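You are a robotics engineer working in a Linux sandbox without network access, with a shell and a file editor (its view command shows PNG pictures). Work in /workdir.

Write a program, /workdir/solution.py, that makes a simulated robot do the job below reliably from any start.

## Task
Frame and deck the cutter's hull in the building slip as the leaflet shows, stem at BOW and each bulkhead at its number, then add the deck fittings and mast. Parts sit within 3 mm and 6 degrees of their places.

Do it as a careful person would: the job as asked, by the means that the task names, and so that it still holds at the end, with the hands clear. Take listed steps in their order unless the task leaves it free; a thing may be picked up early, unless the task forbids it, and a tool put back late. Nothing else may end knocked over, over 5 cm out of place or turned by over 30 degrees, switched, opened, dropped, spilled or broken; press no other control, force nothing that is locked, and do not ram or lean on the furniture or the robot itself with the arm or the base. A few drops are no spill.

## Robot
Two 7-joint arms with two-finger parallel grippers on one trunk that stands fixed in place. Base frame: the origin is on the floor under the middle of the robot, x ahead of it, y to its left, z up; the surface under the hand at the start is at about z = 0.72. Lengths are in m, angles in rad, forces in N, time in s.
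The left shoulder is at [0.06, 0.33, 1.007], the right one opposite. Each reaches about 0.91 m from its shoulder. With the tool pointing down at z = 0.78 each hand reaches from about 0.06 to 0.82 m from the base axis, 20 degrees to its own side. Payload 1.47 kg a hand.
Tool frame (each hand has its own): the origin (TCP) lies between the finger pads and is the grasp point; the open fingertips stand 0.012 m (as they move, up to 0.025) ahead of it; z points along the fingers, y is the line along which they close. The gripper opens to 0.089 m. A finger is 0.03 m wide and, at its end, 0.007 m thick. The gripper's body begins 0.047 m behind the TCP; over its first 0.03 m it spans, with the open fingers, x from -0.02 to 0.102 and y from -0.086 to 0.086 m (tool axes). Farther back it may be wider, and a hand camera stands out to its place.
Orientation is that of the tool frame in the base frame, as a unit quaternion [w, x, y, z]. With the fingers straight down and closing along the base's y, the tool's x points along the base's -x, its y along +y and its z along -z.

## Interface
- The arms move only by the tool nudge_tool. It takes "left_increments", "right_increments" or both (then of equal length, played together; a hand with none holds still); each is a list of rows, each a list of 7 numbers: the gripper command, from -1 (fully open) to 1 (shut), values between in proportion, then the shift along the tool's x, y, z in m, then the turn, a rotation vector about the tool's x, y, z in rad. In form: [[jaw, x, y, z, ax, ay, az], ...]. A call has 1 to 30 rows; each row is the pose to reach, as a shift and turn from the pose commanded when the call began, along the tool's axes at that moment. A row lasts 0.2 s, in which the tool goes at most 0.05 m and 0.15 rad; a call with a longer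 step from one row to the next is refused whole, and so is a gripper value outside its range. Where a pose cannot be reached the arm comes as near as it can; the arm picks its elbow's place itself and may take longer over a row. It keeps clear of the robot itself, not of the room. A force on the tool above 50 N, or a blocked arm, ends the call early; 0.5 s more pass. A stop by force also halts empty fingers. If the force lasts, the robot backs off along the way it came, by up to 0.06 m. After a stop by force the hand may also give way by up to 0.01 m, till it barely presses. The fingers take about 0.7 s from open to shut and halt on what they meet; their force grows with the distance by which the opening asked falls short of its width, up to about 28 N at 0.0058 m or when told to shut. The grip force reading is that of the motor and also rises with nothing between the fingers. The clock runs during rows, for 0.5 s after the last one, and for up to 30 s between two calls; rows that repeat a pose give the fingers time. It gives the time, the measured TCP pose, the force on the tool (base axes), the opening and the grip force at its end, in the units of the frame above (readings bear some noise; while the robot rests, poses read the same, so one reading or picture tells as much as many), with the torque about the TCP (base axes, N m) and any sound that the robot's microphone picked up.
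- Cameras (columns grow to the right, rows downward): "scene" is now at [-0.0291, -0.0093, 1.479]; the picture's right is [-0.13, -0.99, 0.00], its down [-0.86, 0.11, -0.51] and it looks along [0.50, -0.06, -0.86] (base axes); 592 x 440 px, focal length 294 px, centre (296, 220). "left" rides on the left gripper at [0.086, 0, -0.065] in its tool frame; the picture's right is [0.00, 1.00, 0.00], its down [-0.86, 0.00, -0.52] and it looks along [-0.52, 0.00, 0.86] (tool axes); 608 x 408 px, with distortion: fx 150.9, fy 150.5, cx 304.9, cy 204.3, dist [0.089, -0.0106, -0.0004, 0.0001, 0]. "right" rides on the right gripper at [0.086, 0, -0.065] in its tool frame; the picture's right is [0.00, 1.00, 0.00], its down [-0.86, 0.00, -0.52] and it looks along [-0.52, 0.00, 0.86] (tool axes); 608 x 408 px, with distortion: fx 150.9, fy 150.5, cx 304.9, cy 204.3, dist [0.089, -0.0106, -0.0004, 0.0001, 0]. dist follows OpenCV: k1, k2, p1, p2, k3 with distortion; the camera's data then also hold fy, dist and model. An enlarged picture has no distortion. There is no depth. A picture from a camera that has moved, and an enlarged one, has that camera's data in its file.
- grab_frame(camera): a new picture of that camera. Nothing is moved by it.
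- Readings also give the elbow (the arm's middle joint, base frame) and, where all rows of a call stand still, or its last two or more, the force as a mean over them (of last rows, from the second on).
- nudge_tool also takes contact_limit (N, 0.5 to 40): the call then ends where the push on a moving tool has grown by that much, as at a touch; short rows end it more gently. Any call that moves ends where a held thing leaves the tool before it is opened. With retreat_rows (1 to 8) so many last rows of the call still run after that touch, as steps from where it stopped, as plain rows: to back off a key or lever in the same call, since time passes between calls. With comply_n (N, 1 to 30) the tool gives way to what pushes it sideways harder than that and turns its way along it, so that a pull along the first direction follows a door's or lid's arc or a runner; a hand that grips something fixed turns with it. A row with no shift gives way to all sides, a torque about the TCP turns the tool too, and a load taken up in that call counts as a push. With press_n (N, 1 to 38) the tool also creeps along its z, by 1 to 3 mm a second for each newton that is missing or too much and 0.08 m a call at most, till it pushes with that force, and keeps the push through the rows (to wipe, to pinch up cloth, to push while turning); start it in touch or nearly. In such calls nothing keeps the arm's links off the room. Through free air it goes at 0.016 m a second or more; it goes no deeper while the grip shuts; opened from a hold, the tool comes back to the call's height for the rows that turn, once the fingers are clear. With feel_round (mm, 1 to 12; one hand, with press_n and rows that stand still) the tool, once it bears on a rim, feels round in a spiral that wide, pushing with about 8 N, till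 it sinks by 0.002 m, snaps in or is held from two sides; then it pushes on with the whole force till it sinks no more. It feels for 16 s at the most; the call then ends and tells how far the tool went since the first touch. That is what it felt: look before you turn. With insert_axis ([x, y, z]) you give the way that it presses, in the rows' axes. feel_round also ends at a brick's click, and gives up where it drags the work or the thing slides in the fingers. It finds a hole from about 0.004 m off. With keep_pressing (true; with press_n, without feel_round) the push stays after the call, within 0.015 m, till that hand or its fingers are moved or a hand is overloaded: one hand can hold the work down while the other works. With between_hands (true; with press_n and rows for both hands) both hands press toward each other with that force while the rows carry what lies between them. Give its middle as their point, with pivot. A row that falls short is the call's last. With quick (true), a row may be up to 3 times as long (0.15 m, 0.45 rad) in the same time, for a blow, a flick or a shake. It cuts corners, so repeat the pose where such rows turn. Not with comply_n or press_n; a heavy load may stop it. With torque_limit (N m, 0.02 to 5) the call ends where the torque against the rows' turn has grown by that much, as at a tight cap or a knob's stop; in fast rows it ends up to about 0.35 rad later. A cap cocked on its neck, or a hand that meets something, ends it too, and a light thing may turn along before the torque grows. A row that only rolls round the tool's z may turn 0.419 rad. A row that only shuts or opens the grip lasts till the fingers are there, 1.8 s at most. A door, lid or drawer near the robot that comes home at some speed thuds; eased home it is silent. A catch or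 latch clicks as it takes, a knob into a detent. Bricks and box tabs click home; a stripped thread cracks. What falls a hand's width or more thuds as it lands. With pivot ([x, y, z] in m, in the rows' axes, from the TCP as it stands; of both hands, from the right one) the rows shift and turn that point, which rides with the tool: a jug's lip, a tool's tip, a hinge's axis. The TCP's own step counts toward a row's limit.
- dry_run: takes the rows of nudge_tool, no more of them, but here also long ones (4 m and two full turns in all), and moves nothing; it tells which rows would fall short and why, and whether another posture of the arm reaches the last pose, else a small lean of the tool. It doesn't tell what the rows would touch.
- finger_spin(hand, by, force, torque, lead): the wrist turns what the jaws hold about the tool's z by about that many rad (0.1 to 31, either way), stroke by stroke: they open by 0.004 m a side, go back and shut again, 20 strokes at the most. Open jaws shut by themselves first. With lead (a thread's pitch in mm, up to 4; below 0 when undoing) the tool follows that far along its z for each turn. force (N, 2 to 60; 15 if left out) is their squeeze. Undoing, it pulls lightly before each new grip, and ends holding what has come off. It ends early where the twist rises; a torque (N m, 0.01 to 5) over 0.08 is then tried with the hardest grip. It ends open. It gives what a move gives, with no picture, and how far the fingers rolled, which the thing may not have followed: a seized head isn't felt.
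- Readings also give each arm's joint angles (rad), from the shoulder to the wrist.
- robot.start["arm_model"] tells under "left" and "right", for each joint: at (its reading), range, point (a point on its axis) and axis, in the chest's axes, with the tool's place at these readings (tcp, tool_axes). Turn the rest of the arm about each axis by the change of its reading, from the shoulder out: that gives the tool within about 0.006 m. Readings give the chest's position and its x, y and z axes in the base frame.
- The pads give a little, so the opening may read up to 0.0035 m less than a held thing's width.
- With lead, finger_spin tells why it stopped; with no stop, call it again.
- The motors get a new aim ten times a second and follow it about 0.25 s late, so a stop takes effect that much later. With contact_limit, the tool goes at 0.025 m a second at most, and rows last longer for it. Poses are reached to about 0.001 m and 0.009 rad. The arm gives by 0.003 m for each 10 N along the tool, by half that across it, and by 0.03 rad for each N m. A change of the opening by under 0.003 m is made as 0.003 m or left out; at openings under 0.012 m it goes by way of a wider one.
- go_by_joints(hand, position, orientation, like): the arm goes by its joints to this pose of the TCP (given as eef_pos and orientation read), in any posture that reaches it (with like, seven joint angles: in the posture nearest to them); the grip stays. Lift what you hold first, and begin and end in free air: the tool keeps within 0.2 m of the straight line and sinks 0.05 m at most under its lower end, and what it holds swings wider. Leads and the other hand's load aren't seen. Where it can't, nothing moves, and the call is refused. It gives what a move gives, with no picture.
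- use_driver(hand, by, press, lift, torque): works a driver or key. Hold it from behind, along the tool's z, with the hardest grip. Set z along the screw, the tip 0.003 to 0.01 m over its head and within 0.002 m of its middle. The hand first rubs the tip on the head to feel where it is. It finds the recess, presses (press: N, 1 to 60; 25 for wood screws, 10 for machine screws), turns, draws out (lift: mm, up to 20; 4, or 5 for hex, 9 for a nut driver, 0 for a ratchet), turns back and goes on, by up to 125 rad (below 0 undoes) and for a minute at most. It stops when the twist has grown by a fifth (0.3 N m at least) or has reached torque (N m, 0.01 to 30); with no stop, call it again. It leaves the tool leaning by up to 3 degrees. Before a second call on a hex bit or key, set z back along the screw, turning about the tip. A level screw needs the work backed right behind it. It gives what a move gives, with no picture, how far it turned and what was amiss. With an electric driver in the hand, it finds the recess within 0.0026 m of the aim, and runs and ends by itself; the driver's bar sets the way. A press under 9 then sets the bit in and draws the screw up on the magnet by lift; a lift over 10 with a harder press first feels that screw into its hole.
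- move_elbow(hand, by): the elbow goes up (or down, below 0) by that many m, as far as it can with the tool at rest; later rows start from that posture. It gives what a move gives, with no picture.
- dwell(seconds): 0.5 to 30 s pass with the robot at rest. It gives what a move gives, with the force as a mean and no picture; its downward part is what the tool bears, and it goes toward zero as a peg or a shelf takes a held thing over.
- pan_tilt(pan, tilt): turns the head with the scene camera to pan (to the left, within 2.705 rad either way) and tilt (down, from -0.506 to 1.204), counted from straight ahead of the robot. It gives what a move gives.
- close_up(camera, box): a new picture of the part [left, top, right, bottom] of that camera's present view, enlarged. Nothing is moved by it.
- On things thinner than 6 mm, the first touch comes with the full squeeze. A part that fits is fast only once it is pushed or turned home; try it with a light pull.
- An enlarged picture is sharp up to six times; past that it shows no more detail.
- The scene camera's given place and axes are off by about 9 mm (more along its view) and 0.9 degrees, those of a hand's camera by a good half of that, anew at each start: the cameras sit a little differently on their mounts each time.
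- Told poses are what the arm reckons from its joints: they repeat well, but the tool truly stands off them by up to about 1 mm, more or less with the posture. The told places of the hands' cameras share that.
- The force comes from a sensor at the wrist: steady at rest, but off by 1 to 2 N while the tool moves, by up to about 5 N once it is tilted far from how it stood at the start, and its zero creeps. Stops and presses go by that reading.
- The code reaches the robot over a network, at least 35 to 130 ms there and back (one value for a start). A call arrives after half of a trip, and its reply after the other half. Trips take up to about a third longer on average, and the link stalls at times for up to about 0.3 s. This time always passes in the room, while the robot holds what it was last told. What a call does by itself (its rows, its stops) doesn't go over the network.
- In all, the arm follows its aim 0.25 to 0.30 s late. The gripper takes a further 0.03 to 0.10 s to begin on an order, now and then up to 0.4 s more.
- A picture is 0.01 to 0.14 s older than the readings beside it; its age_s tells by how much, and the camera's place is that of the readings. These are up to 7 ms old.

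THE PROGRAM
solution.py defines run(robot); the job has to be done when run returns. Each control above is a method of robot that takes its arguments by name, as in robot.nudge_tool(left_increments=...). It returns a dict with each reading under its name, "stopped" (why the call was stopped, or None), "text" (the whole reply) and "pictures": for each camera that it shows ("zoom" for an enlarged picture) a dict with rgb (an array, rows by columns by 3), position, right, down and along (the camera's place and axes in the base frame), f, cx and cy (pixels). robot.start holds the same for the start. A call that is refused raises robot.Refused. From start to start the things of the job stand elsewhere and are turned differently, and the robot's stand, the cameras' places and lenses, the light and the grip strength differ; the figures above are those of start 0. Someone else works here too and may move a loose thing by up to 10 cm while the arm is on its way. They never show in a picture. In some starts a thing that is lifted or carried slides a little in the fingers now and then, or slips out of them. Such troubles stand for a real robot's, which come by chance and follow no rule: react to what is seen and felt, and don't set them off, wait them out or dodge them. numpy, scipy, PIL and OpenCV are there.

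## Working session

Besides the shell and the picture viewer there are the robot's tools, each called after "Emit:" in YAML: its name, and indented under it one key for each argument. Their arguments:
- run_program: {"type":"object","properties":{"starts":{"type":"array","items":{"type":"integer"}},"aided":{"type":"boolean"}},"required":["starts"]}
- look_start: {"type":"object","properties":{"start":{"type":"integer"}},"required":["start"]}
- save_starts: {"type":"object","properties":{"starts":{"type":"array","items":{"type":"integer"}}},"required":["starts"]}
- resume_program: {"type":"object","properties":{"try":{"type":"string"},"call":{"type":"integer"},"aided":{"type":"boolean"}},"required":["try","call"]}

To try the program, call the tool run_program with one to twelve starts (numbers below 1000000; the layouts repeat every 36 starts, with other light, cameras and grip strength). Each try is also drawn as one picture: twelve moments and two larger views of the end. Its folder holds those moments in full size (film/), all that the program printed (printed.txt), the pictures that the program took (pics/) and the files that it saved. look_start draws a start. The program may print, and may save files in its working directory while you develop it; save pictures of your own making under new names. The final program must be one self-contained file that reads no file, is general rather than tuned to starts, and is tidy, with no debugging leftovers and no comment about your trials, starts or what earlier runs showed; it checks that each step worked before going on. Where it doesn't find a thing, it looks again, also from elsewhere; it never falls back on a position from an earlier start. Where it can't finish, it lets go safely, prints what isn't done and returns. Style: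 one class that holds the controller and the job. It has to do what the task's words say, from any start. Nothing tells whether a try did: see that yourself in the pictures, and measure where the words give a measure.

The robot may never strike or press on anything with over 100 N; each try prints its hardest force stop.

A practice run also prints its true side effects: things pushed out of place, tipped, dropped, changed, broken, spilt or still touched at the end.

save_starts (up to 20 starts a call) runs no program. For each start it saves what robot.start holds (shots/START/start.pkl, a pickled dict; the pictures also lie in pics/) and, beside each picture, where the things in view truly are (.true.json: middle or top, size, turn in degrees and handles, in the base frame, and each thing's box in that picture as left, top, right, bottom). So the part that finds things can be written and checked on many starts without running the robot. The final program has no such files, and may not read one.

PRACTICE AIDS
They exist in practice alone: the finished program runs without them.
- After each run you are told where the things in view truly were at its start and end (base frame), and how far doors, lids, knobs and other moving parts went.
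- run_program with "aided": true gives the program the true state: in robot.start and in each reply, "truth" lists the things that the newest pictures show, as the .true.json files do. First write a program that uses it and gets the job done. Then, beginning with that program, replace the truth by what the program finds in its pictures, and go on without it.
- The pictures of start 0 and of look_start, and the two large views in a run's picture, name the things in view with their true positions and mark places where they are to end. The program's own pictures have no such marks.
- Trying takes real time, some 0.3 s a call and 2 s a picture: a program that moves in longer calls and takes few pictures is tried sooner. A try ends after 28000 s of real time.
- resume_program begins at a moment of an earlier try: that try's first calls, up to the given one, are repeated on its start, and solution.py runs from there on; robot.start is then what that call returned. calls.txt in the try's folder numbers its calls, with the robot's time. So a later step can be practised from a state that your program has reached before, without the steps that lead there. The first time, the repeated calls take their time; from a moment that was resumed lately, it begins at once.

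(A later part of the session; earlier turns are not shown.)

```bash
cd /workdir; cat src/f_plan.py src/g_hand.py
```

```text
    # ------------------------------------------------------------ planning

    def berths(self, part):
        """The poses in which a part may end, reckoned from the part that it goes onto."""
        twins = part.twins if part.kind in ("fitting", "mast") else part.twins[:1]
        return [inv(part.base.place) @ part.place @ twin for twin in twins]

    def stands(self, part):
        """Points that mark where the stands of the other parts are."""
        return np.vstack([np.zeros((1, 3))] + [points for name, points in self.racks.items() if name != part.name])

    def costs(self, part, T, rise):
        """What it costs each hand (rows) to have a part at a pose by each of its holds (columns)."""
        corners = apply(T, part.shape.corners)
        floor = np.clip(corners[:, 2].min(), TABLE, MAT)
        cloud, stands = (points[np.all((points > corners.min(0) - 0.25) & (points < corners.max(0) + 0.25), 1)]
                         for points in (self.cloud(part), self.stands(part)))
        costs = np.full((2, len(part.holds)), np.inf)
        for k, hold in enumerate(part.holds):
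            tool = T @ hold.pose
            lowest = lowest_of_hand(tool, hold.opening)
            if tool[2, 2] < -0.45 and lowest > floor + 0.001:
                free = min(room(P, hold.opening, cloud, 0.004) for P in (tool, backed_off(tool, 0.03)))
                if free > 0.0003:
                    crowding = 500 * (0.004 - free) + 100 * (0.003 - room(tool, hold.opening, stands, 0.003))
                    costs[:, k] = [strain(hand, tool, rise) + crowding + 1.5 * (lowest < MAT + 0.0005)
                                   for hand in SHOULDERS]
        return costs

    def routes(self, part):
        """Ways to bring a part to a berth, each as the hands and holds in turn, with the berth.
        Those in which it changes hands come last."""
        hands, holds, berths = list(SHOULDERS), part.holds, self.berths(part)
        own = np.array([hold.cost + sum(2.0 if other is hold else 0.7 * (other.family == hold.family)
                                        for other in part.setbacks) for hold in holds])
        picks = self.costs(part, part.pose, part.lift) + own + [[0.2 * (hand != self.busy)] for hand in hands]
        puts = np.array([self.costs(part, part.base.pose @ berth, part.entry + 0.01) for berth in berths])
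        homes, puts = puts.argmin(0), puts.min(0)

        def route(*grips):
            return [(hands[side], holds[k]) for side, k in grips], berths[homes[grips[-1]]]

        def partner(hold, costs):
            others = (k for k, in cheapest(costs) if hold.pose[:3, 2] @ holds[k].pose[:3, 2] < 0.55)
            return next((k for k in islice(others, 40) if go_together(hold, holds[k])), None)

        for grip in cheapest(picks + puts, 12):
            yield route(grip)
        puts, relays = puts + own, []
        for side, k in cheapest(puts)[:120]:
            first = partner(holds[k], picks[1 - side])
            if first is not None:
                relays.append((picks[1 - side, first] + puts[side, k], (1 - side, first), (side, k)))
        for _, *grips in sorted(relays):
            yield route(*grips)
        relays = []
        for (k,), side in product(cheapest(own)[:200], (0, 1)):
            first, last = partner(holds[k], picks[side]), partner(holds[k], puts[side])
            if first is not None and last is not None:
                relays.append((picks[side, first] + own[k] + puts[side, last], (side, first), (1 - side, k), (side, last)))
        for _, *grips in sorted(relays):
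            yield route(*grips)

    def plan(self, part):
        """The easiest route for a part whose ends the robot itself reckons to be in reach, if there is one."""
        beyond = []
        for grips, berth in self.routes(part):
            (taker, first), (putter, last) = grips[0], grips[-1]
            ends = [(putter, part.base.pose @ berth @ last.pose), (taker, part.pose @ first.pose)]
            if not any(hand == other and np.all(np.array(gap(T, P)) < (0.02, 0.1))
                       for hand, T in ends for other, P in beyond):
                for hand, T in ends:
                    self.clear_for(hand)
                    if not self.can_reach(hand, T):
                        beyond.append((hand, T))
                        break
                else:
                    return grips, berth
        return [], None

    def ways_out(self, part):
        """Level shifts that bring a part into the open without running into much, the best first."""
        points = np.r_[self.cloud(part), self.stands(part)]
        things, ground = KDTree(points), KDTree(points[:, :2])
        skin, area, ways = apply(part.pose, part.shape.skin[::10]) + 0.003 * UP, self.mat_area(), []
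        for azimuth in np.arange(0, 360, 15) * DEG:
            snags = 0
            for distance in np.arange(0.01, 0.16, 0.01):
                step = distance * turn(z=azimuth)[:3, 0]
                snags += np.mean(things.query(skin + step, distance_upper_bound=0.002)[0] < 1)
                middle = (skin.mean(0) + step)[:2]
                astray = np.linalg.norm(middle - np.clip(middle, *area))
                if distance > 0.025:
                    ways.append((snags + 2 * astray + 0.1 * distance - min(ground.query(middle)[0], 0.1), tuple(step)))
        ways = distinct([pose(step) for _, step in sorted(ways)], 0.025)[:10]
        return sorted(ways, key=lambda way: self.costs(part, way @ part.pose, part.lift).min() > 30)

    def presses(self, part, way):
        """The hands and tool poses in which shut fingertips can draw a part by a shift, the easiest first."""
        skin, cloud, presses = apply(part.pose, part.shape.skin), self.cloud(part), []
        cloud = cloud[np.linalg.norm(cloud - skin.mean(0), axis=1) < 0.35]
        for spot in [skin.mean(0), *skin[::len(skin) // 12]]:
            top = skin[np.linalg.norm((skin - spot)[:, :2], axis=1) < 0.008, 2].max(initial=0)
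            for hand, azimuth, lean in product(SHOULDERS, range(0, 360, 30), range(-45, 46, 15)):
                T = pointing_down((*spot[:2], top), azimuth * DEG) @ turn(y=lean * DEG)
                T = T @ shift(x=0.012 * np.sign(lean), z=-fingertip(0))
                if top:
                    cost = strain(hand, T) + strain(hand, way @ T) + 60 * np.linalg.norm((spot - skin.mean(0))[:2])
                    presses.append((cost, len(presses), hand, T))
        for cost, _, hand, T in sorted(presses):
            path = [*line(hand, T, way @ T, 0.02), *(withdrawn(P, back) for P in (T, way @ T) for back in (0, 0.04, 0.08))]
            if cost < 30 and lowest_of_hand(T, 0) > TABLE and all(room(P, 0, cloud) > 0.002 for P in path):
                yield hand, T

    def meet(self, hand, hold):
        """Bring the load to a pose low over the mat at which a hand can take it over by a hold."""
        self.clear_for(self.load.hand)
        load, cloud = self.load, self.cloud(self.load.part)
        grips = {load.hand: (inv(load.held), load.hold.opening), hand: (hold.pose, hold.opening)}
        left, right = (grips[side][0] for side in SHOULDERS)
        across, down = right[:3, 2] - left[:3, 2], right[:3, 2] + left[:3, 2] + 0.01 * left[:3, 0]
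        level = pose(rotation=Rotation.align_vectors([(0, 1, 0), -UP], unit(np.array([across, down])), [np.inf, 1])[0].as_matrix())
        level = level @ pose(-(left + right)[:3, 3] / 2)
        spot = pose((self.slip.pose[0, 3] - 0.09, self.slip.pose[1, 3] / 3, MAT + 0.14))
        meetings = [spot @ turn(z=yaw) @ turn(x=tip) @ turn(y=roll * DEG) @ level
                    for yaw in (0, -0.35, 0.35) for tip in (0, -0.3, 0.3) for roll in range(0, 360, 20)]
        costs = np.array([sum(strain(side, T @ tool) for side, (tool, _) in grips.items()) for T in meetings])
        for k, in cheapest(costs)[:12]:
            T = raised(meetings[k], -0.08)
            while (not self.passes(load.hand, T @ inv(load.held), cloud)
                   or apply(T, load.part.shape.corners)[:, 2].min() < MAT + 0.04
                   or any(room(T @ tool, OPEN, cloud) < 0.02 or lowest_of_hand(T @ tool, opening) < MAT + 0.04
                          for tool, opening in grips.values())):
                T = raised(T, 0.01)
            if self.can_reach(load.hand, T @ inv(load.held)):
                self.travel(load.hand, T @ inv(load.held))
                if self.can_reach(hand, withdrawn(T @ hold.pose, 0.075), T @ hold.pose):
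                    return
        raise Setback(f"the hands cannot meet with the {load.part.name}")

    # ------------------------------------------------------------ handling

    def around(self, shape, T, tool, reach=0.11):
        """Corners of a part, drawn in to within a reach of a tool pose."""
        return np.clip(apply(T, shape.corners), tool[:3, 3] - reach, tool[:3, 3] + reach)

    def seize(self, part, hand, hold, away, beyond=0.0):
        """Close a hand on a part, coming straight from a pose away from it and going a little beyond
        the hold. Gives the part as the hand's load."""
        pick = part.pose @ hold.pose
        start = away(pick, gap(self.aim[hand], pick)[0])
        self.opening[hand] = hold.opening
        self.move(hand, start, step=0.01)
        self.settle(hand)
        there = self.creep(hand, away(pick, -beyond), 6, 0.004) < 0.003 + beyond
        if there:
            self.grip(hand, 0)
        if not there or not max(0.003, hold.width - 0.004) < self.width(hand) < hold.width + 0.003:
            self.grip(hand, hold.opening)
            self.creep(hand, start, 12, 0.005)
            raise Setback(f"the fingers did not {'close on' if there else 'get to'} the {part.name}")
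        slide = to_vector(inv(self.tool(hand)) @ pick) * (1, 0, 1, 0, 1, 0)
        return SimpleNamespace(part=part, hand=hand, hold=hold, width=self.width(hand), source=self.aim[hand],
                               held=from_vector(slide) @ inv(hold.pose))

    def take(self, part, hand, hold):
        pick = part.pose @ hold.pose
        views = self.look_twice(hand, backed_off(pick, 0.05), self.around(part.shape, part.pose, pick))
        found = self.refit(part, views, loosely(part.shape, 2))
        part.sure = False
        if found.worst < (0.45 if part.haunts else 0.55):
            raise Setback(f"the {part.name} is not where it was")
        part.pose = found.pose
        part.haunts.append(part.pose)
        self.load = self.seize(part, hand, hold, backed_off, 0.0018)
        self.creep(hand, raised(self.aim[hand], part.lift), 12, 0.005)

    def drag(self, part):
        """Draw a part that cannot be taken where it lies into the open, with the shut fingertips pressed on it."""
        for way in self.ways_out(part) if part.haunts or not part.racked else []:
            for hand, T in islice(self.presses(part, way), 3):
                self.clear_for(hand)
                if self.can_reach(hand, withdrawn(T, 0.08), T, way @ T):
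                    self.opening[hand], part.sure = 0, False
                    self.travel(hand, withdrawn(T, 0.08))
                    self.creep(hand, withdrawn(T, -0.004), 3, 0.004)
                    pressed = raised(self.tool(hand), -0.0015)
                    self.follow(hand, [pressed] * 2)
                    self.creep(hand, way @ pressed, 10, 0.004)
                    part.pose = self.tool(hand) @ inv(pressed) @ part.pose
                    return self.move(hand, withdrawn(self.aim[hand], 0.08), step=0.008)
        raise Setback(f"there is no way to take the {part.name}")

    def hand_over(self, hand, hold):
        """Have a hand take the load over from the other one."""
        load, part = self.load, self.load.part
        self.meet(hand, hold)
        self.open_up(hand)
        self.travel(hand, withdrawn(part.pose @ hold.pose, 0.075), alone=False)
        views = [self.picture(side, self.around(part.shape, part.pose, self.tool(side) @ shift(z=ahead)), 0.015)
                 for side, ahead in ((hand, 0.075), (load.hand, 0))]
        found = best([self.refit(part, views, (slide, 1, slide, 2, 1.5 * slide, 1.5), pivot=inv(load.held))
                      for slide in (1.5, 5)])
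        part.pose, load.held = found.pose, inv(self.tool(load.hand)) @ found.pose
        self.load = self.seize(part, hand, hold, withdrawn)
        lowest = min(apply(part.pose, part.shape.corners)[:, 2].min(), lowest_of_hand(self.aim[hand], hold.opening))
        self.load.source = raised(self.aim[hand], MAT + 0.002 - lowest)
        try:
            self.grip(load.hand, load.hold.opening)
        finally:
            self.move(load.hand, withdrawn(self.aim[load.hand], 0.07), step=0.008)

    def sight_base(self, part, views, guess, doubt=None, pivot=None):
        """Where the part that another goes onto stands in some views, by its own edges and, unless they
        have play, by those of the parts on it. The hull may lean in the slip."""
        base = part.base
        members = [base] + [other for other in self.parts if other.done and other.base is base and part.kind != "frame"]
        shape = joined([(member.shape, (member.place - base.place)[:3, 3]) for member in members])
        if doubt is None:
            doubt, pivot = loosely(shape, 1) * (1, 1, 1, 0, 1, 1) + (0, 0, 0, 1.2, 0, 0), inv(base.place)
        return fit(views, shape, guess, doubt, self.bodies(*members), pivot)

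    def post_lookout(self, hand, T):
        """Bring the other hand to where its camera sees the face of the plate that a hand holds at a pose."""
        other, posts, cloud = OTHER[hand], [], self.cloud()
        target = T[:3, 3] - 0.03 * UP
        for azimuth in np.arange(0, 360, 15) * DEG:
            away = np.array([np.cos(azimuth), np.sin(azimuth), 0])
            facing = abs(away @ T[:3, 1])
            for distance, swing in product((0.36, 0.42, 0.5), (0, -0.5, 0.5)):
                post = pointing_down((0, 0, 0), azimuth + swing) @ turn(y=-25 * DEG)
                post[:3, 3] = target + distance * (0.82 * away + 0.57 * UP) - post[:3, :3] @ MOUNT[:3, 3]
                side = (post[1, 3] - T[1, 3]) * np.sign(SHOULDERS[other][1])
                if facing > 0.3 and side > 0.1 and ease(other, post) > 0.03 and room(post, OPEN, cloud) > 0.018:
                    posts.append((facing - 2 * distance - 0.2 * abs(swing) + min(side, 0.2), len(posts), post))
        for _, _, post in sorted(posts, reverse=True)[:8]:
            if self.can_reach(other, post):
                self.opening[other] = OPEN
                return self.travel(other, post, alone=False)

    def line_up(self, hand, berth):
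        """Hover over a berth, and see where it is and how the part sits in the fingers.
        Gives the tool pose at which the part is home."""
        load, part, origin = self.load, self.load.part, self.load.part.base.pose
        for _ in range(4):
            goal = origin @ berth
            T = goal @ inv(load.held)
            points = np.vstack([self.around(part.shape, P, T) for P in (part.pose, goal)])
            views = [self.picture(hand, points, 0.012)]
            origin = self.sight_base(part, views, origin).pose
            if OTHER[hand] not in self.parked:
                points = np.vstack([apply(P, part.shape.corners) for P in (part.pose, goal)])
                views.append(self.picture(OTHER[hand], np.r_[points, points - 0.04 * UP], 0.015))
                seen = self.sight_base(part, views[1:], origin, (1.5, 1.5, 1.5, 0.2, 0.2, 0.2), berth)
                views[1].camera = origin @ inv(seen.pose) @ views[1].camera
            guess = views[0].tool @ load.held
            found = best([self.refit(part, views, (slide, 0.3, slide, 0.7, 1.5 * slide, 1), guess, pivot=inv(load.held))
                          for slide in (1, 5)])
            load.held, part.pose = inv(views[0].tool) @ found.pose, found.pose
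            T = origin @ berth @ inv(load.held)
            hover = raised(T, part.entry + 0.005)
            distance, angle = gap(hover, self.aim[hand])
            self.move(hand, raised(hover, max(0, self.aim[hand][2, 3] - hover[2, 3])), hover, step=0.01)
            self.settle(hand)
            if distance < 0.004 and angle < 2 * DEG:
                break
        return T

    def lower(self, hand, T, caught):
        """Feel a part down to a tool pose. Where it meets something, it gives way to a push from the side,
        or else tries a little to each side. Tells whether the part is down, or caught in its berth."""
        rest, lowest = self.force(hand), np.inf
        offset = np.zeros(3)
        for _ in range(30):
            left = self.creep(hand, raised(pose(offset) @ T, 0.0007), 4)
            push = (self.force(hand) - rest) * (1, 1, 0)
            pushed = np.linalg.norm(push) > 1.2 and np.linalg.norm(offset) < 0.003
            if left < 0.002 or lowest - 0.001 < left < caught and not pushed:
                return True
            if pushed:
                offset = offset + push / SIDE_STIFFNESS + 0.0002 * unit(push)
            if left < lowest - 0.001:
                lowest, centre, steps = left, offset, dithers()
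            if not pushed and left > caught:
                step = next(steps, None)
                if step is None:
                    break
                offset = centre + self.slip.pose[:3, :3] @ step
            self.move(hand, raised(self.aim[hand], 0.002), raised(pose(offset) @ T, left + 0.003), step=0.002)
        return left < caught

    def put(self, hand, berth):
        part = self.load.part
        T = part.base.pose @ berth @ inv(self.load.held)
        self.travel(hand, raised(T, part.entry + 0.005 + sag(self.load)))
        self.post_lookout(hand, raised(T, part.entry))
        for _ in range(3):
            T = self.line_up(hand, berth)
            if self.lower(hand, T, part.caught):
                return self.release()
            self.move(hand, raised(self.aim[hand], part.entry + 0.005 - (self.aim[hand] - T)[2, 3]), step=0.005)
        raise Setback(f"the {part.name} does not go in")

    def release(self):
        load, self.load = self.load, None
        self.grip(load.hand, load.hold.opening)
        self.move(load.hand, backed_off(self.aim[load.hand], 0.05), step=0.008)

    def set_down(self):
        """Put the load back, or on the mat below where it changed hands."""
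        hand, source = self.load.hand, self.load.source
        self.travel(hand, self.clear_over(hand, raised(source, self.load.part.lift)))
        self.creep(hand, source, 5, 0.004)
        self.release()

    def check(self, part, hand, berth):
        """See whether a part that was let go sits in its berth."""
        goal = part.base.pose @ berth
        over = raised(self.aim[hand], 0.2 * np.ptp(part.shape.corners[:, 0]))
        views = self.look_twice(hand, over, self.around(part.shape, goal, self.aim[hand], 0.2))
        seen = self.sight_base(part, views, part.base.pose).pose @ berth
        found = self.refit(part, views, loosely(part.shape, 1.5), seen)
        miss = to_vector(inv(seen) @ found.pose)
        miss[2] = max(miss[2], 0)
        part.sure = found.worst > 0.5
        part.done = part.sure and np.linalg.norm(miss[:3]) < 0.0024 and np.linalg.norm(miss[3:]) < 3.5 * DEG
        part.pose = goal if part.done else found.pose

    def true_up(self):
        """See whether the hull stands upright in the slip; if it leans, right it by the stem head."""
        keel, deck = self.parts[0], self.parts[-1].base
        hand, hold = min(product(SHOULDERS, stem_holds()), key=lambda grip: strain(grip[0], keel.pose @ grip[1].pose))
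        pick = keel.pose @ hold.pose
        for _ in range(4):
            views = self.look_twice(hand, raised(pick, 0.12), self.around(self.slip.shape, self.slip.pose, pick, 0.15))
            slip = self.refit(self.slip, views, loosely(self.slip.shape, 1)).pose
            found = self.refit(deck, views, (1, 2, 1, 1.2, 0.3, 0.3), slip @ deck.place)
            if abs((inv(slip) @ found.pose)[1, 3]) < 0.0015:
                return
            self.opening[hand] = hold.opening
            self.move(hand, raised(pick, 0.04), step=0.01)
            if self.creep(hand, pick, 6, 0.004) < 0.003:
                self.grip(hand, 0)
                self.grip(hand, hold.opening)
            self.move(hand, raised(pick, 0.04), step=0.008)
        raise Setback("the hull leans in the slip")

    # ------------------------------------------------------------ the job

    def install(self, part):
        """Make one try at fitting a part."""
        grips = []
        try:
            if self.load:
                self.set_down()
            for other in self.parts:
                if not other.sure and (other is part or other.haunts):
                    self.find(other)
            for hand in SHOULDERS:
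                if hand != self.busy or self.wound_up(hand):
                    self.park(hand)
            grips, berth = self.plan(part)
            if not grips:
                return self.drag(part)
            self.take(part, *grips[0])
            for hand, hold in grips[1:]:
                self.hand_over(hand, hold)
            self.put(grips[-1][0], berth)
            self.check(part, grips[-1][0], berth)
        except (Setback, self.robot.Refused) as setback:
            print(f"Setback: {setback}.")
            self.busy = None
        part.setbacks += [hold for _, hold in grips]

    def complete(self, step):
        """Fit the parts of one step of the leaflet. One that fails twice running waits for the others."""
        for part in 4 * step:
            for _ in range(2):
                if not part.done:
                    self.install(part)
        if not all(part.done for part in step):
            raise Setback("a part could not be fitted")

    def stand_clear(self):
        """Put down what is held, and take both hands away."""
        for _ in range(3):
            with suppress(Setback, self.robot.Refused):
                if self.load:
                    self.set_down()
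                for hand in SHOULDERS:
                    self.park(hand)

    def build(self):
        try:
            self.prepare()
            for step in self.steps:
                self.complete(step)
            self.true_up()
            print("The hull is framed, decked and fitted out.")
        except (Setback, self.robot.Refused) as setback:
            print(f"Stopped: {setback}. Not fitted: {[part.name for part in self.parts if not part.done]}")
        finally:
            self.stand_clear()


def run(robot):
    Shipwright(robot).build()
```

```bash
cd /workdir; cat src/a_geom.py src/d_arm.py
```

```text
from contextlib import suppress
from functools import cache
from itertools import islice, product
from types import SimpleNamespace

import cv2
import numpy as np
from scipy.optimize import least_squares
from scipy.spatial import KDTree
from scipy.spatial.distance import cdist
from scipy.spatial.transform import Rotation

MM = 0.001
DEG = np.pi / 180
UP = np.array([0.0, 0.0, 1.0])


# ---------------------------------------------------------------- poses

def pose(position=(0, 0, 0), rotation=None):
    T = np.eye(4)
    T[:3, 3] = position
    if rotation is not None:
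        T[:3, :3] = rotation
    return T


def shift(x=0.0, y=0.0, z=0.0):
    return pose((x, y, z))


def turn(x=0.0, y=0.0, z=0.0):
    return pose(rotation=Rotation.from_rotvec([x, y, z]).as_matrix())


def from_vector(v):
    """The pose with shift v[:3] and rotation vector v[3:]."""
    return shift(*v[:3]) @ turn(*v[3:])


def to_vector(T):
    return np.r_[T[:3, 3], Rotation.from_matrix(T[:3, :3]).as_rotvec()]


def inv(T):
    return pose(-T[:3, :3].T @ T[:3, 3], T[:3, :3].T)


def apply(T, points):
    return np.asarray(points) @ T[:3, :3].T + T[:3, 3]


def adjoint(T):
    """Carries a small shift and turn from the axes of a pose into the axes that it is given in."""
    R = T[:3, :3]
    return np.block([[R, np.cross(T[:3, 3], R.T).T], [np.zeros((3, 3)), R]])


def increments(start, path):
    """The shifts and turns from a pose to each pose of a path, counted on past half a turn."""
    rows = [np.zeros(6)]
    for T in path:
        row = to_vector(inv(start) @ T)
        if row[3:] @ rows[-1][3:] < -1:
            row[3:] -= 2 * np.pi * unit(row[3:])
        rows.append(row)
    return [row.tolist() for row in rows[1:]]


def unit(v):
    return v / np.maximum(np.linalg.norm(v, axis=-1, keepdims=True), 1e-12)


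def yaw_of(T):
    return np.arctan2(T[1, 0] - T[0, 1], T[0, 0] + T[1, 1])


def tilt_of(T):
    return np.arccos(np.clip(T[2, 2], -1, 1))


def gap(A, B):
    """Distance and angle between two poses."""
    v = to_vector(inv(A) @ B)
    return np.linalg.norm(v[:3]), np.linalg.norm(v[3:])


def distinct(poses, distance):
    """Those of some poses that are farther than a distance from all the ones before them."""
    kept = []
    for T in poses:
        if all(gap(T, other)[0] > distance for other in kept):
            kept.append(T)
    return kept


# ---------------------------------------------------------------- solid models (given in mm)

PLANES = {"x": (1, 2, 0), "y": (0, 2, 1), "z": (0, 1, 2)}
CELL = 0.25
COLOURS = [None, "white", "pane", "ply", "red", "yellow"]


def rectangle(u0, u1, v0, v1):
    return [(u0, v0), (u1, v0), (u1, v1), (u0, v1)]


def circle(u, v, radius, corners=20):
    angles = np.arange(corners) * 2 * np.pi / corners
    return list(zip(u + radius * np.cos(angles), v + radius * np.sin(angles)))


def mirrored(half):
    """A whole outline from the half of it on the positive side of its first coordinate."""
    return list(half) + [(-u, v) for u, v in reversed(half) if u > 0]


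def prism(axis, outline, low, high, colour=None, rim=None, holes=(), edges=("low", "high", "side"), flare=1.0):
    """An outline with holes, drawn out along an axis and wider by flare at the low end.
    Its sides have the colour rim, and only the edges named show as lines."""
    loops = []
    for k, loop in enumerate([outline, *holes]):
        loop = np.array(loop, float)
        area = np.sum(loop[:, 0] * np.roll(loop[:, 1], -1) - loop[:, 1] * np.roll(loop[:, 0], -1))
        loops.append(loop if (area > 0) == (k == 0) else loop[::-1])
    corner = np.r_[loops[0].min(0), low]
    far = np.r_[loops[0].max(0), high]
    mask = np.zeros(np.ceil((far - corner)[1::-1] / CELL).astype(int) + 1, np.uint8)
    cv2.fillPoly(mask, [np.round((loop - corner[:2]) / CELL).astype(np.int32) for loop in loops], 1)
    mask = cv2.erode(mask, np.ones((3, 3)), borderValue=0)
    return SimpleNamespace(axes=np.eye(3)[list(PLANES[axis])], loops=loops, corner=corner, far=far,
                           mask=mask, colour=colour, rim=rim or colour, edges=edges, flare=flare)


def box(x0, x1, y0, y1, z0, z1, colour=None, **more):
    return prism("z", rectangle(x0, x1, y0, y1), z0, z1, colour, **more)


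def prism_edges(solid):
    """Rows of: both ends, and the normal and breadth of the two faces that meet there."""
    rows = []
    low, high = solid.corner[2], solid.far[2]
    for loop in solid.loops:
        along = np.roll(loop, -1, 0) - loop
        length = np.linalg.norm(along, axis=1)
        normal = np.c_[unit(along)[:, ::-1] * (1, -1), np.zeros(len(loop))]
        for k, (a, b) in enumerate(zip(loop, loop + along)):
            foot = (*a * solid.flare, low)
            edges = {"low": [foot, (*b * solid.flare, low), -UP, normal[k], 50, high - low],
                     "high": [(*a, high), (*b, high), UP, normal[k], 50, high - low],
                     "side": [foot, (*a, high), normal[k - 1], normal[k], length[k - 1], length[k]]}
            rows += [edges[name] for name in solid.edges]
    return [np.r_[(np.array(row[:4]) @ solid.axes).ravel(), row[4:]] for row in rows]


def prism_skin(solid):
    """Points about a millimetre apart all over a prism, and the index of the colour of each."""
    low, high = solid.corner[2], solid.far[2]
    face = np.argwhere(solid.mask[2::4, 2::4])[:, ::-1] + 0.5 + solid.corner[:2]
    rim = np.vstack([np.linspace(a, b, int(np.linalg.norm(b - a)) + 2)
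                     for loop in solid.loops for a, b in zip(loop, np.roll(loop, -1, 0))])
    layers = [(face, low, solid.colour), (face, high, solid.colour)]
    layers += [(rim, level, solid.rim) for level in np.linspace(low + 0.6, high - 0.6, int(high - low) + 1)]
    return np.vstack([np.c_[np.c_[flat, np.full(len(flat), level)] @ solid.axes * MM,
                            np.full(len(flat), COLOURS.index(colour) - 1)] for flat, level, colour in layers])


def model(solids, marks=()):
    """A part made of prisms and of printed patches, each given as (corners, normal, colour)."""
    rows = [row for solid in solids for row in prism_edges(solid)]
    skin = np.vstack([prism_skin(solid) for solid in solids])
    for corners, normal, colour in marks:
        rows += [np.r_[a, b, normal, normal, 50, 50] for a, b in zip(corners, np.roll(corners, -1, 0))]
        within = np.abs(skin[:, :3] / MM - corners.mean(0)) < np.ptp(corners, axis=0) / 2 + (1, 3, 1.5)
        skin[within.all(1), 3] = COLOURS.index(colour) - 1
    rows = np.array(rows)
    length = np.linalg.norm(rows[:, 3:6] - rows[:, :3], axis=1)
    count = np.where(length < 0.6, 0, np.ceil(np.minimum(length / 1.5, 2.2 * np.sqrt(length)))).astype(int)
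    edge = np.repeat(np.arange(len(rows)), count)
    fraction = np.concatenate([(np.arange(n) + 0.75) / (n + 0.5) for n in count])
    start, end = rows[edge, :3], rows[edge, 3:6]
    normals = rows[edge, 6:12].reshape(-1, 2, 3)
    bend = np.sum(normals[:, 0] * normals[:, 1], 1)
    points = (start + (end - start) * fraction[:, None]) * MM
    corners = np.vstack([np.c_[s.loops[0], np.full(len(s.loops[0]), w)] @ s.axes
                         for s in solids for w in (s.corner[2], s.far[2])]) * MM
    return SimpleNamespace(solids=solids, marks=marks, points=points, tangents=unit(end - start),
                           normals=normals, breadths=rows[edge, 12:] * MM, corners=corners,
                           rounded=(bend > 0.85) & (bend < 0.99999), rows=rows, edge=edge, fraction=fraction,
                           skin=skin[:, :3], hues=skin[:, 3].astype(int), signatures=None)


def joined(members):
    """The edges of several models as one, each given with its shift."""
    solids = [SimpleNamespace(**{**vars(solid), "corner": solid.corner + step, "far": solid.far + step})
              for shape, offset in members for solid in shape.solids for step in [solid.axes @ offset / MM]]
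    shifted = {name: np.vstack([getattr(shape, name) + offset for shape, offset in members])
               for name in ("points", "corners")}
    plain = {name: np.concatenate([getattr(shape, name) for shape, _ in members])
             for name in ("tangents", "normals", "breadths", "rounded")}
    return SimpleNamespace(solids=solids, **shifted, **plain)


def hidden(points, eye, bodies):
    """Which points lie in, or from the eye behind, one of the bodies, given as (model, pose)."""
    result = np.zeros(len(points), bool)
    steps = np.linspace(0.02, 0.98, 14)[:, None, None]
    for shape, T in bodies:
        local, local_eye = apply(inv(T), points) / MM, apply(inv(T), eye) / MM
        for solid in shape.solids:
            start = local @ solid.axes.T
            ray = solid.axes @ local_eye - start
            ray[np.abs(ray) < 1e-9] = 1e-9
            inset = min(0.2, (solid.far[2] - solid.corner[2]) / 4)
            a, b = (solid.corner + inset - start) / ray, (solid.far - inset - start) / ray
            enter = np.maximum(np.minimum(a, b).max(1), 0)
            leave = np.minimum(np.maximum(a, b).min(1), 1)
            k = np.flatnonzero((enter < leave) & ~result)
            if len(k):
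                t = enter[k, None] + steps * (leave - enter)[k, None]
                cell = np.round((start[k, :2] + t * ray[k, :2] - solid.corner[:2]) / CELL).astype(int)
                result[k] = solid.mask[cell[..., 1], cell[..., 0]].any(0)
    return result


# ---------------------------------------------------------------- the controller

class Setback(Exception):
    """A step did not work."""


class Shipwright:
    """Drives the robot and builds the hull."""

    def __init__(self, robot):
        self.robot = robot
        self.state = robot.start
        self.aim = {hand: self.tool(hand) for hand in SHOULDERS}
        self.opening = {hand: OPEN for hand in SHOULDERS}
        self.correction = {hand: np.eye(4) for hand in SHOULDERS}
        self.lens = {hand: robot.grab_frame(camera=hand)["pictures"][hand] for hand in SHOULDERS}
        self.mat = {}
        self.parked = set()
        self.busy = None
        self.load = None
        self.racks = {}
        self.slip = new_part("slip", slip_model(), (0, 0, 0), None, [], rest=16)
        self.steps = leaflet(self.slip)
        self.parts = [part for step in self.steps for part in step]

    # ------------------------------------------------------------ moving

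    def tool(self, hand):
        w, x, y, z = self.state[hand + "_orientation"]
        return pose(self.state[hand + "_eef_pos"], Rotation.from_quat([x, y, z, w]).as_matrix())

    def width(self, hand):
        return self.state[hand + "_gripper_width"]

    def force(self, hand):
        return np.array(self.state[hand + "_contact_force"])

    def follow(self, hand, path, **options):
        """Take a tool through poses, a row each. Tells whether it got to the last one."""
        jaw = float(np.clip(1 - 2 * self.opening[hand] / OPEN, -1, 1))
        for first in range(0, len(path), 28):
            part = path[first:first + 28]
            rows = [[jaw, *row] for row in increments(self.aim[hand], part)]
            for rows, more in ((rows, options), ([[jaw, 0, 0, 0, 0, 0, 0]] * 4, {})):
                self.state = self.robot.nudge_tool(**{hand + "_increments": rows}, **more)
                distance, angle = gap(self.tool(hand), part[-1])
                there = not self.state["stopped"] and distance < 0.008 and angle < 0.06
                if there or self.state["stopped"]:
                    break
            self.aim[hand] = part[-1] if there else self.tool(hand)
            self.watch_load()
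            if not there:
                return False
        return True

    def watch_load(self):
        """Keep track of the part in the hand."""
        if self.load:
            load, width = self.load, self.width(self.load.hand)
            load.part.pose = self.tool(load.hand) @ load.held
            if width < 0.002:
                self.load = None
                raise Setback(f"the {load.part.name} slipped from the fingers")
            if abs(width - load.width) > 0.003:
                load.width = width
                raise Setback(f"the {load.part.name} turned in the fingers")

    def move(self, hand, *goals, step=0.04, **options):
        path = [self.aim[hand]]
        for goal in goals:
            path += line(hand, path[-1], goal, step)
        return self.follow(hand, path[1:], **options)

    def settle(self, hand):
        """Let a tool in free air come to rest, and trim it onto its aim."""
        goal = self.aim[hand]
        for _ in range(3):
            self.follow(hand, [goal] * 2)
            miss = to_vector(inv(goal) @ self.tool(hand))
            if np.linalg.norm(miss[:3]) < 0.0008 and np.linalg.norm(miss[3:]) < 0.006:
                self.aim[hand] = goal @ from_vector(miss / 3)
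                break
            self.aim[hand] = goal @ from_vector(miss * 0.8)

    def grip(self, hand, opening):
        self.opening[hand] = opening
        self.follow(hand, [self.aim[hand]] * 2)

    def open_up(self, hand):
        """Have the fingers open wide, after rising to where there is room for that."""
        if self.opening[hand] != OPEN:
            T = roomy(self.aim[hand], self.cloud())
            if T is not self.aim[hand]:
                self.move(hand, T, step=0.01)
            self.opening[hand] = OPEN

    def reset_posture(self, hand, goal):
        """Go by the joints to a pose, into the posture with the elbow up."""
        mirror = 1 if hand == "right" else -1
        roll, bend, twist = wrist_angles(hand, goal)
        like = [mirror * heading(hand, goal[:3, 3]), 0.0, 0.0, 2.2, mirror * roll, bend, -mirror * twist]
        x, y, z, w = Rotation.from_matrix(goal[:3, :3]).as_quat()
        try:
            self.state = self.robot.go_by_joints(hand=hand, position=goal[:3, 3].tolist(),
                                                 orientation=[w, x, y, z], like=list(map(float, like)))
        except self.robot.Refused:
            return
        self.aim[hand] = goal if gap(goal, self.tool(hand))[0] < 0.008 else self.tool(hand)

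    def wound_up(self, hand):
        """Whether the upper arm has twisted far from its usual posture."""
        return abs(self.state[hand + "_joint angles"][2]) > 1.4

    def cloud(self, *without):
        """Points on all the things whose places are known, and on the leaflet that stands behind the slip."""
        if self.slip.pose is None:
            return np.zeros((1, 3))
        return np.vstack([apply(T, shape.skin[::3]) for shape, T in self.bodies(*without)]
                         + [apply(self.slip.pose, EASEL)])

    def bodies(self, *without):
        return [(part.shape, part.pose) for part in [self.slip, *self.parts]
                if part.pose is not None and not any(part is other for other in without)]

    def park(self, hand):
        if hand not in self.parked:
            self.travel(hand, parking(hand), alone=False)
            if self.wound_up(hand):
                self.reset_posture(hand, parking(hand))
            self.parked.add(hand)

    def can_reach(self, hand, *goals):
        """Whether the robot itself reckons that a hand gets down to a pose, and on to some more."""
        path = [*line(hand, self.aim[hand], within_reach(hand, raised(goals[0], 0.1)), 0.1, 0.4),
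                raised(goals[0], 0.04), *goals]
        rows = [[0.0, *row] for row in increments(self.aim[hand], path)]
        return "every row is in reach" in self.robot.dry_run(**{hand + "_increments": rows})["text"]

    def clear_for(self, hand):
        """Have the other hand make way for one."""
        self.park(OTHER[hand])
        self.busy = hand

    def travel(self, hand, goal, alone=True):
        """Take a hand to a pose over whatever stands between; to be alone, it has the other one make way."""
        if alone:
            self.clear_for(hand)
        self.parked.discard(hand)
        cloud = self.cloud(*([self.load.part] if self.load and self.load.hand == hand else []))
        for attempt in range(3):
            ends = (self.aim[hand], goal)
            for height in np.arange(max(T[2, 3] for T in ends), CEILING + 0.1, 0.015):
                over = [within_reach(hand, raised(T, height - T[2, 3])) if height > T[2, 3] + 0.03
                        else raised(T, height - T[2, 3]) for T in ends]
                if all(self.passes(hand, T, cloud) for T in line(hand, *over, step=0.025)):
                    break
            path = [*line(hand, ends[0], over[0]), *line(hand, *over), *line(hand, over[1], goal, step=0.015)]
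            if self.follow(hand, path):
                return self.settle(hand)
            if attempt < 2:
                self.untangle(hand, goal if attempt == 0 else parking(hand))
        raise Setback(f"the {hand} hand cannot get where it should")

    def untangle(self, hand, goal):
        """Raise an arm that has got stuck, and bring it anew to high over a pose."""
        here, there = (within_reach(hand, raised(T, CEILING - T[2, 3])) for T in (self.aim[hand], goal))
        self.move(hand, raised(self.aim[hand], 0.05), here)
        self.reset_posture(hand, there)

    def passes(self, hand, T, cloud):
        """Whether a hand at a pose is well clear of a cloud, with its load, which may have sagged."""
        if room(T, self.opening[hand], cloud) < 0.01:
            return False
        if not self.load or self.load.hand != hand:
            return True
        corners = apply(T @ self.load.held, self.load.part.shape.corners)
        low, high = corners.min(0) - (0.02, 0.02, 0.01 + sag(self.load)), corners.max(0) + (0.02, 0.02, 1)
        return not np.all((cloud > low) & (cloud < high), 1).any()

    def clear_over(self, hand, T):
        """The lowest pose over a tool pose at which a hand and its load are well clear of everything."""
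        cloud = self.cloud(self.load.part)
        while not self.passes(hand, T, cloud):
            T = raised(T, 0.01)
        return T

    def creep(self, hand, goal, limit, step=0.002):
        """Go slowly to a pose until a touch. Gives the distance that is left."""
        self.move(hand, goal, step=step, contact_limit=limit)
        return gap(self.tool(hand), goal)[0]

    # ------------------------------------------------------------ looking

    def picture(self, hand, points, margin=0.006):
        """An enlarged picture of a hand's camera that takes in some points."""
        lens = self.lens[hand]
        local = apply(inv(self.tool(hand) @ MOUNT @ self.correction[hand]), points)
        local = local[local[:, 2] > 0.02] if local[:, 2].max() > 0.02 else UP[None]
        flat = local[:, :2] / local[:, 2:]
        flat = np.clip(np.r_[flat - margin / local[:, 2:], flat + margin / local[:, 2:]], (-1.7, -1.2), (1.7, 1.2))
        low, high = flat.min(0), flat.max(0)
        middle, half = (low + high) / 2, np.maximum((high - low) / 2, (0.3, 0.2))
        half = max(half / (1, 0.67)) * np.array([1, 0.67])
        middle = np.clip(middle, np.minimum(half - (1.7, 1.2), 0), np.maximum((1.7, 1.2) - half, 0))
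        rim = middle + half * np.array([(-1, 0), (1, 0), (0, -1), (0, 1)])
        square = np.sum(rim ** 2, 1, keepdims=True)
        pixels = rim * (1 + lens["dist"][0] * square + lens["dist"][1] * square ** 2) * lens["f"]
        pixels = np.clip(pixels + (lens["cx"], lens["cy"]), 0, lens["rgb"].shape[1::-1])
        window = [int(round(value)) for value in (*pixels.min(0), *pixels.max(0))]
        zoom = self.robot.close_up(camera=hand, box=window)["pictures"]["zoom"]
        view = make_view(zoom, self.tool(hand), self.correction[hand])
        view.fingers = [(hand_model(self.width(each)), self.tool(each)) for each in SHOULDERS]
        return view
```

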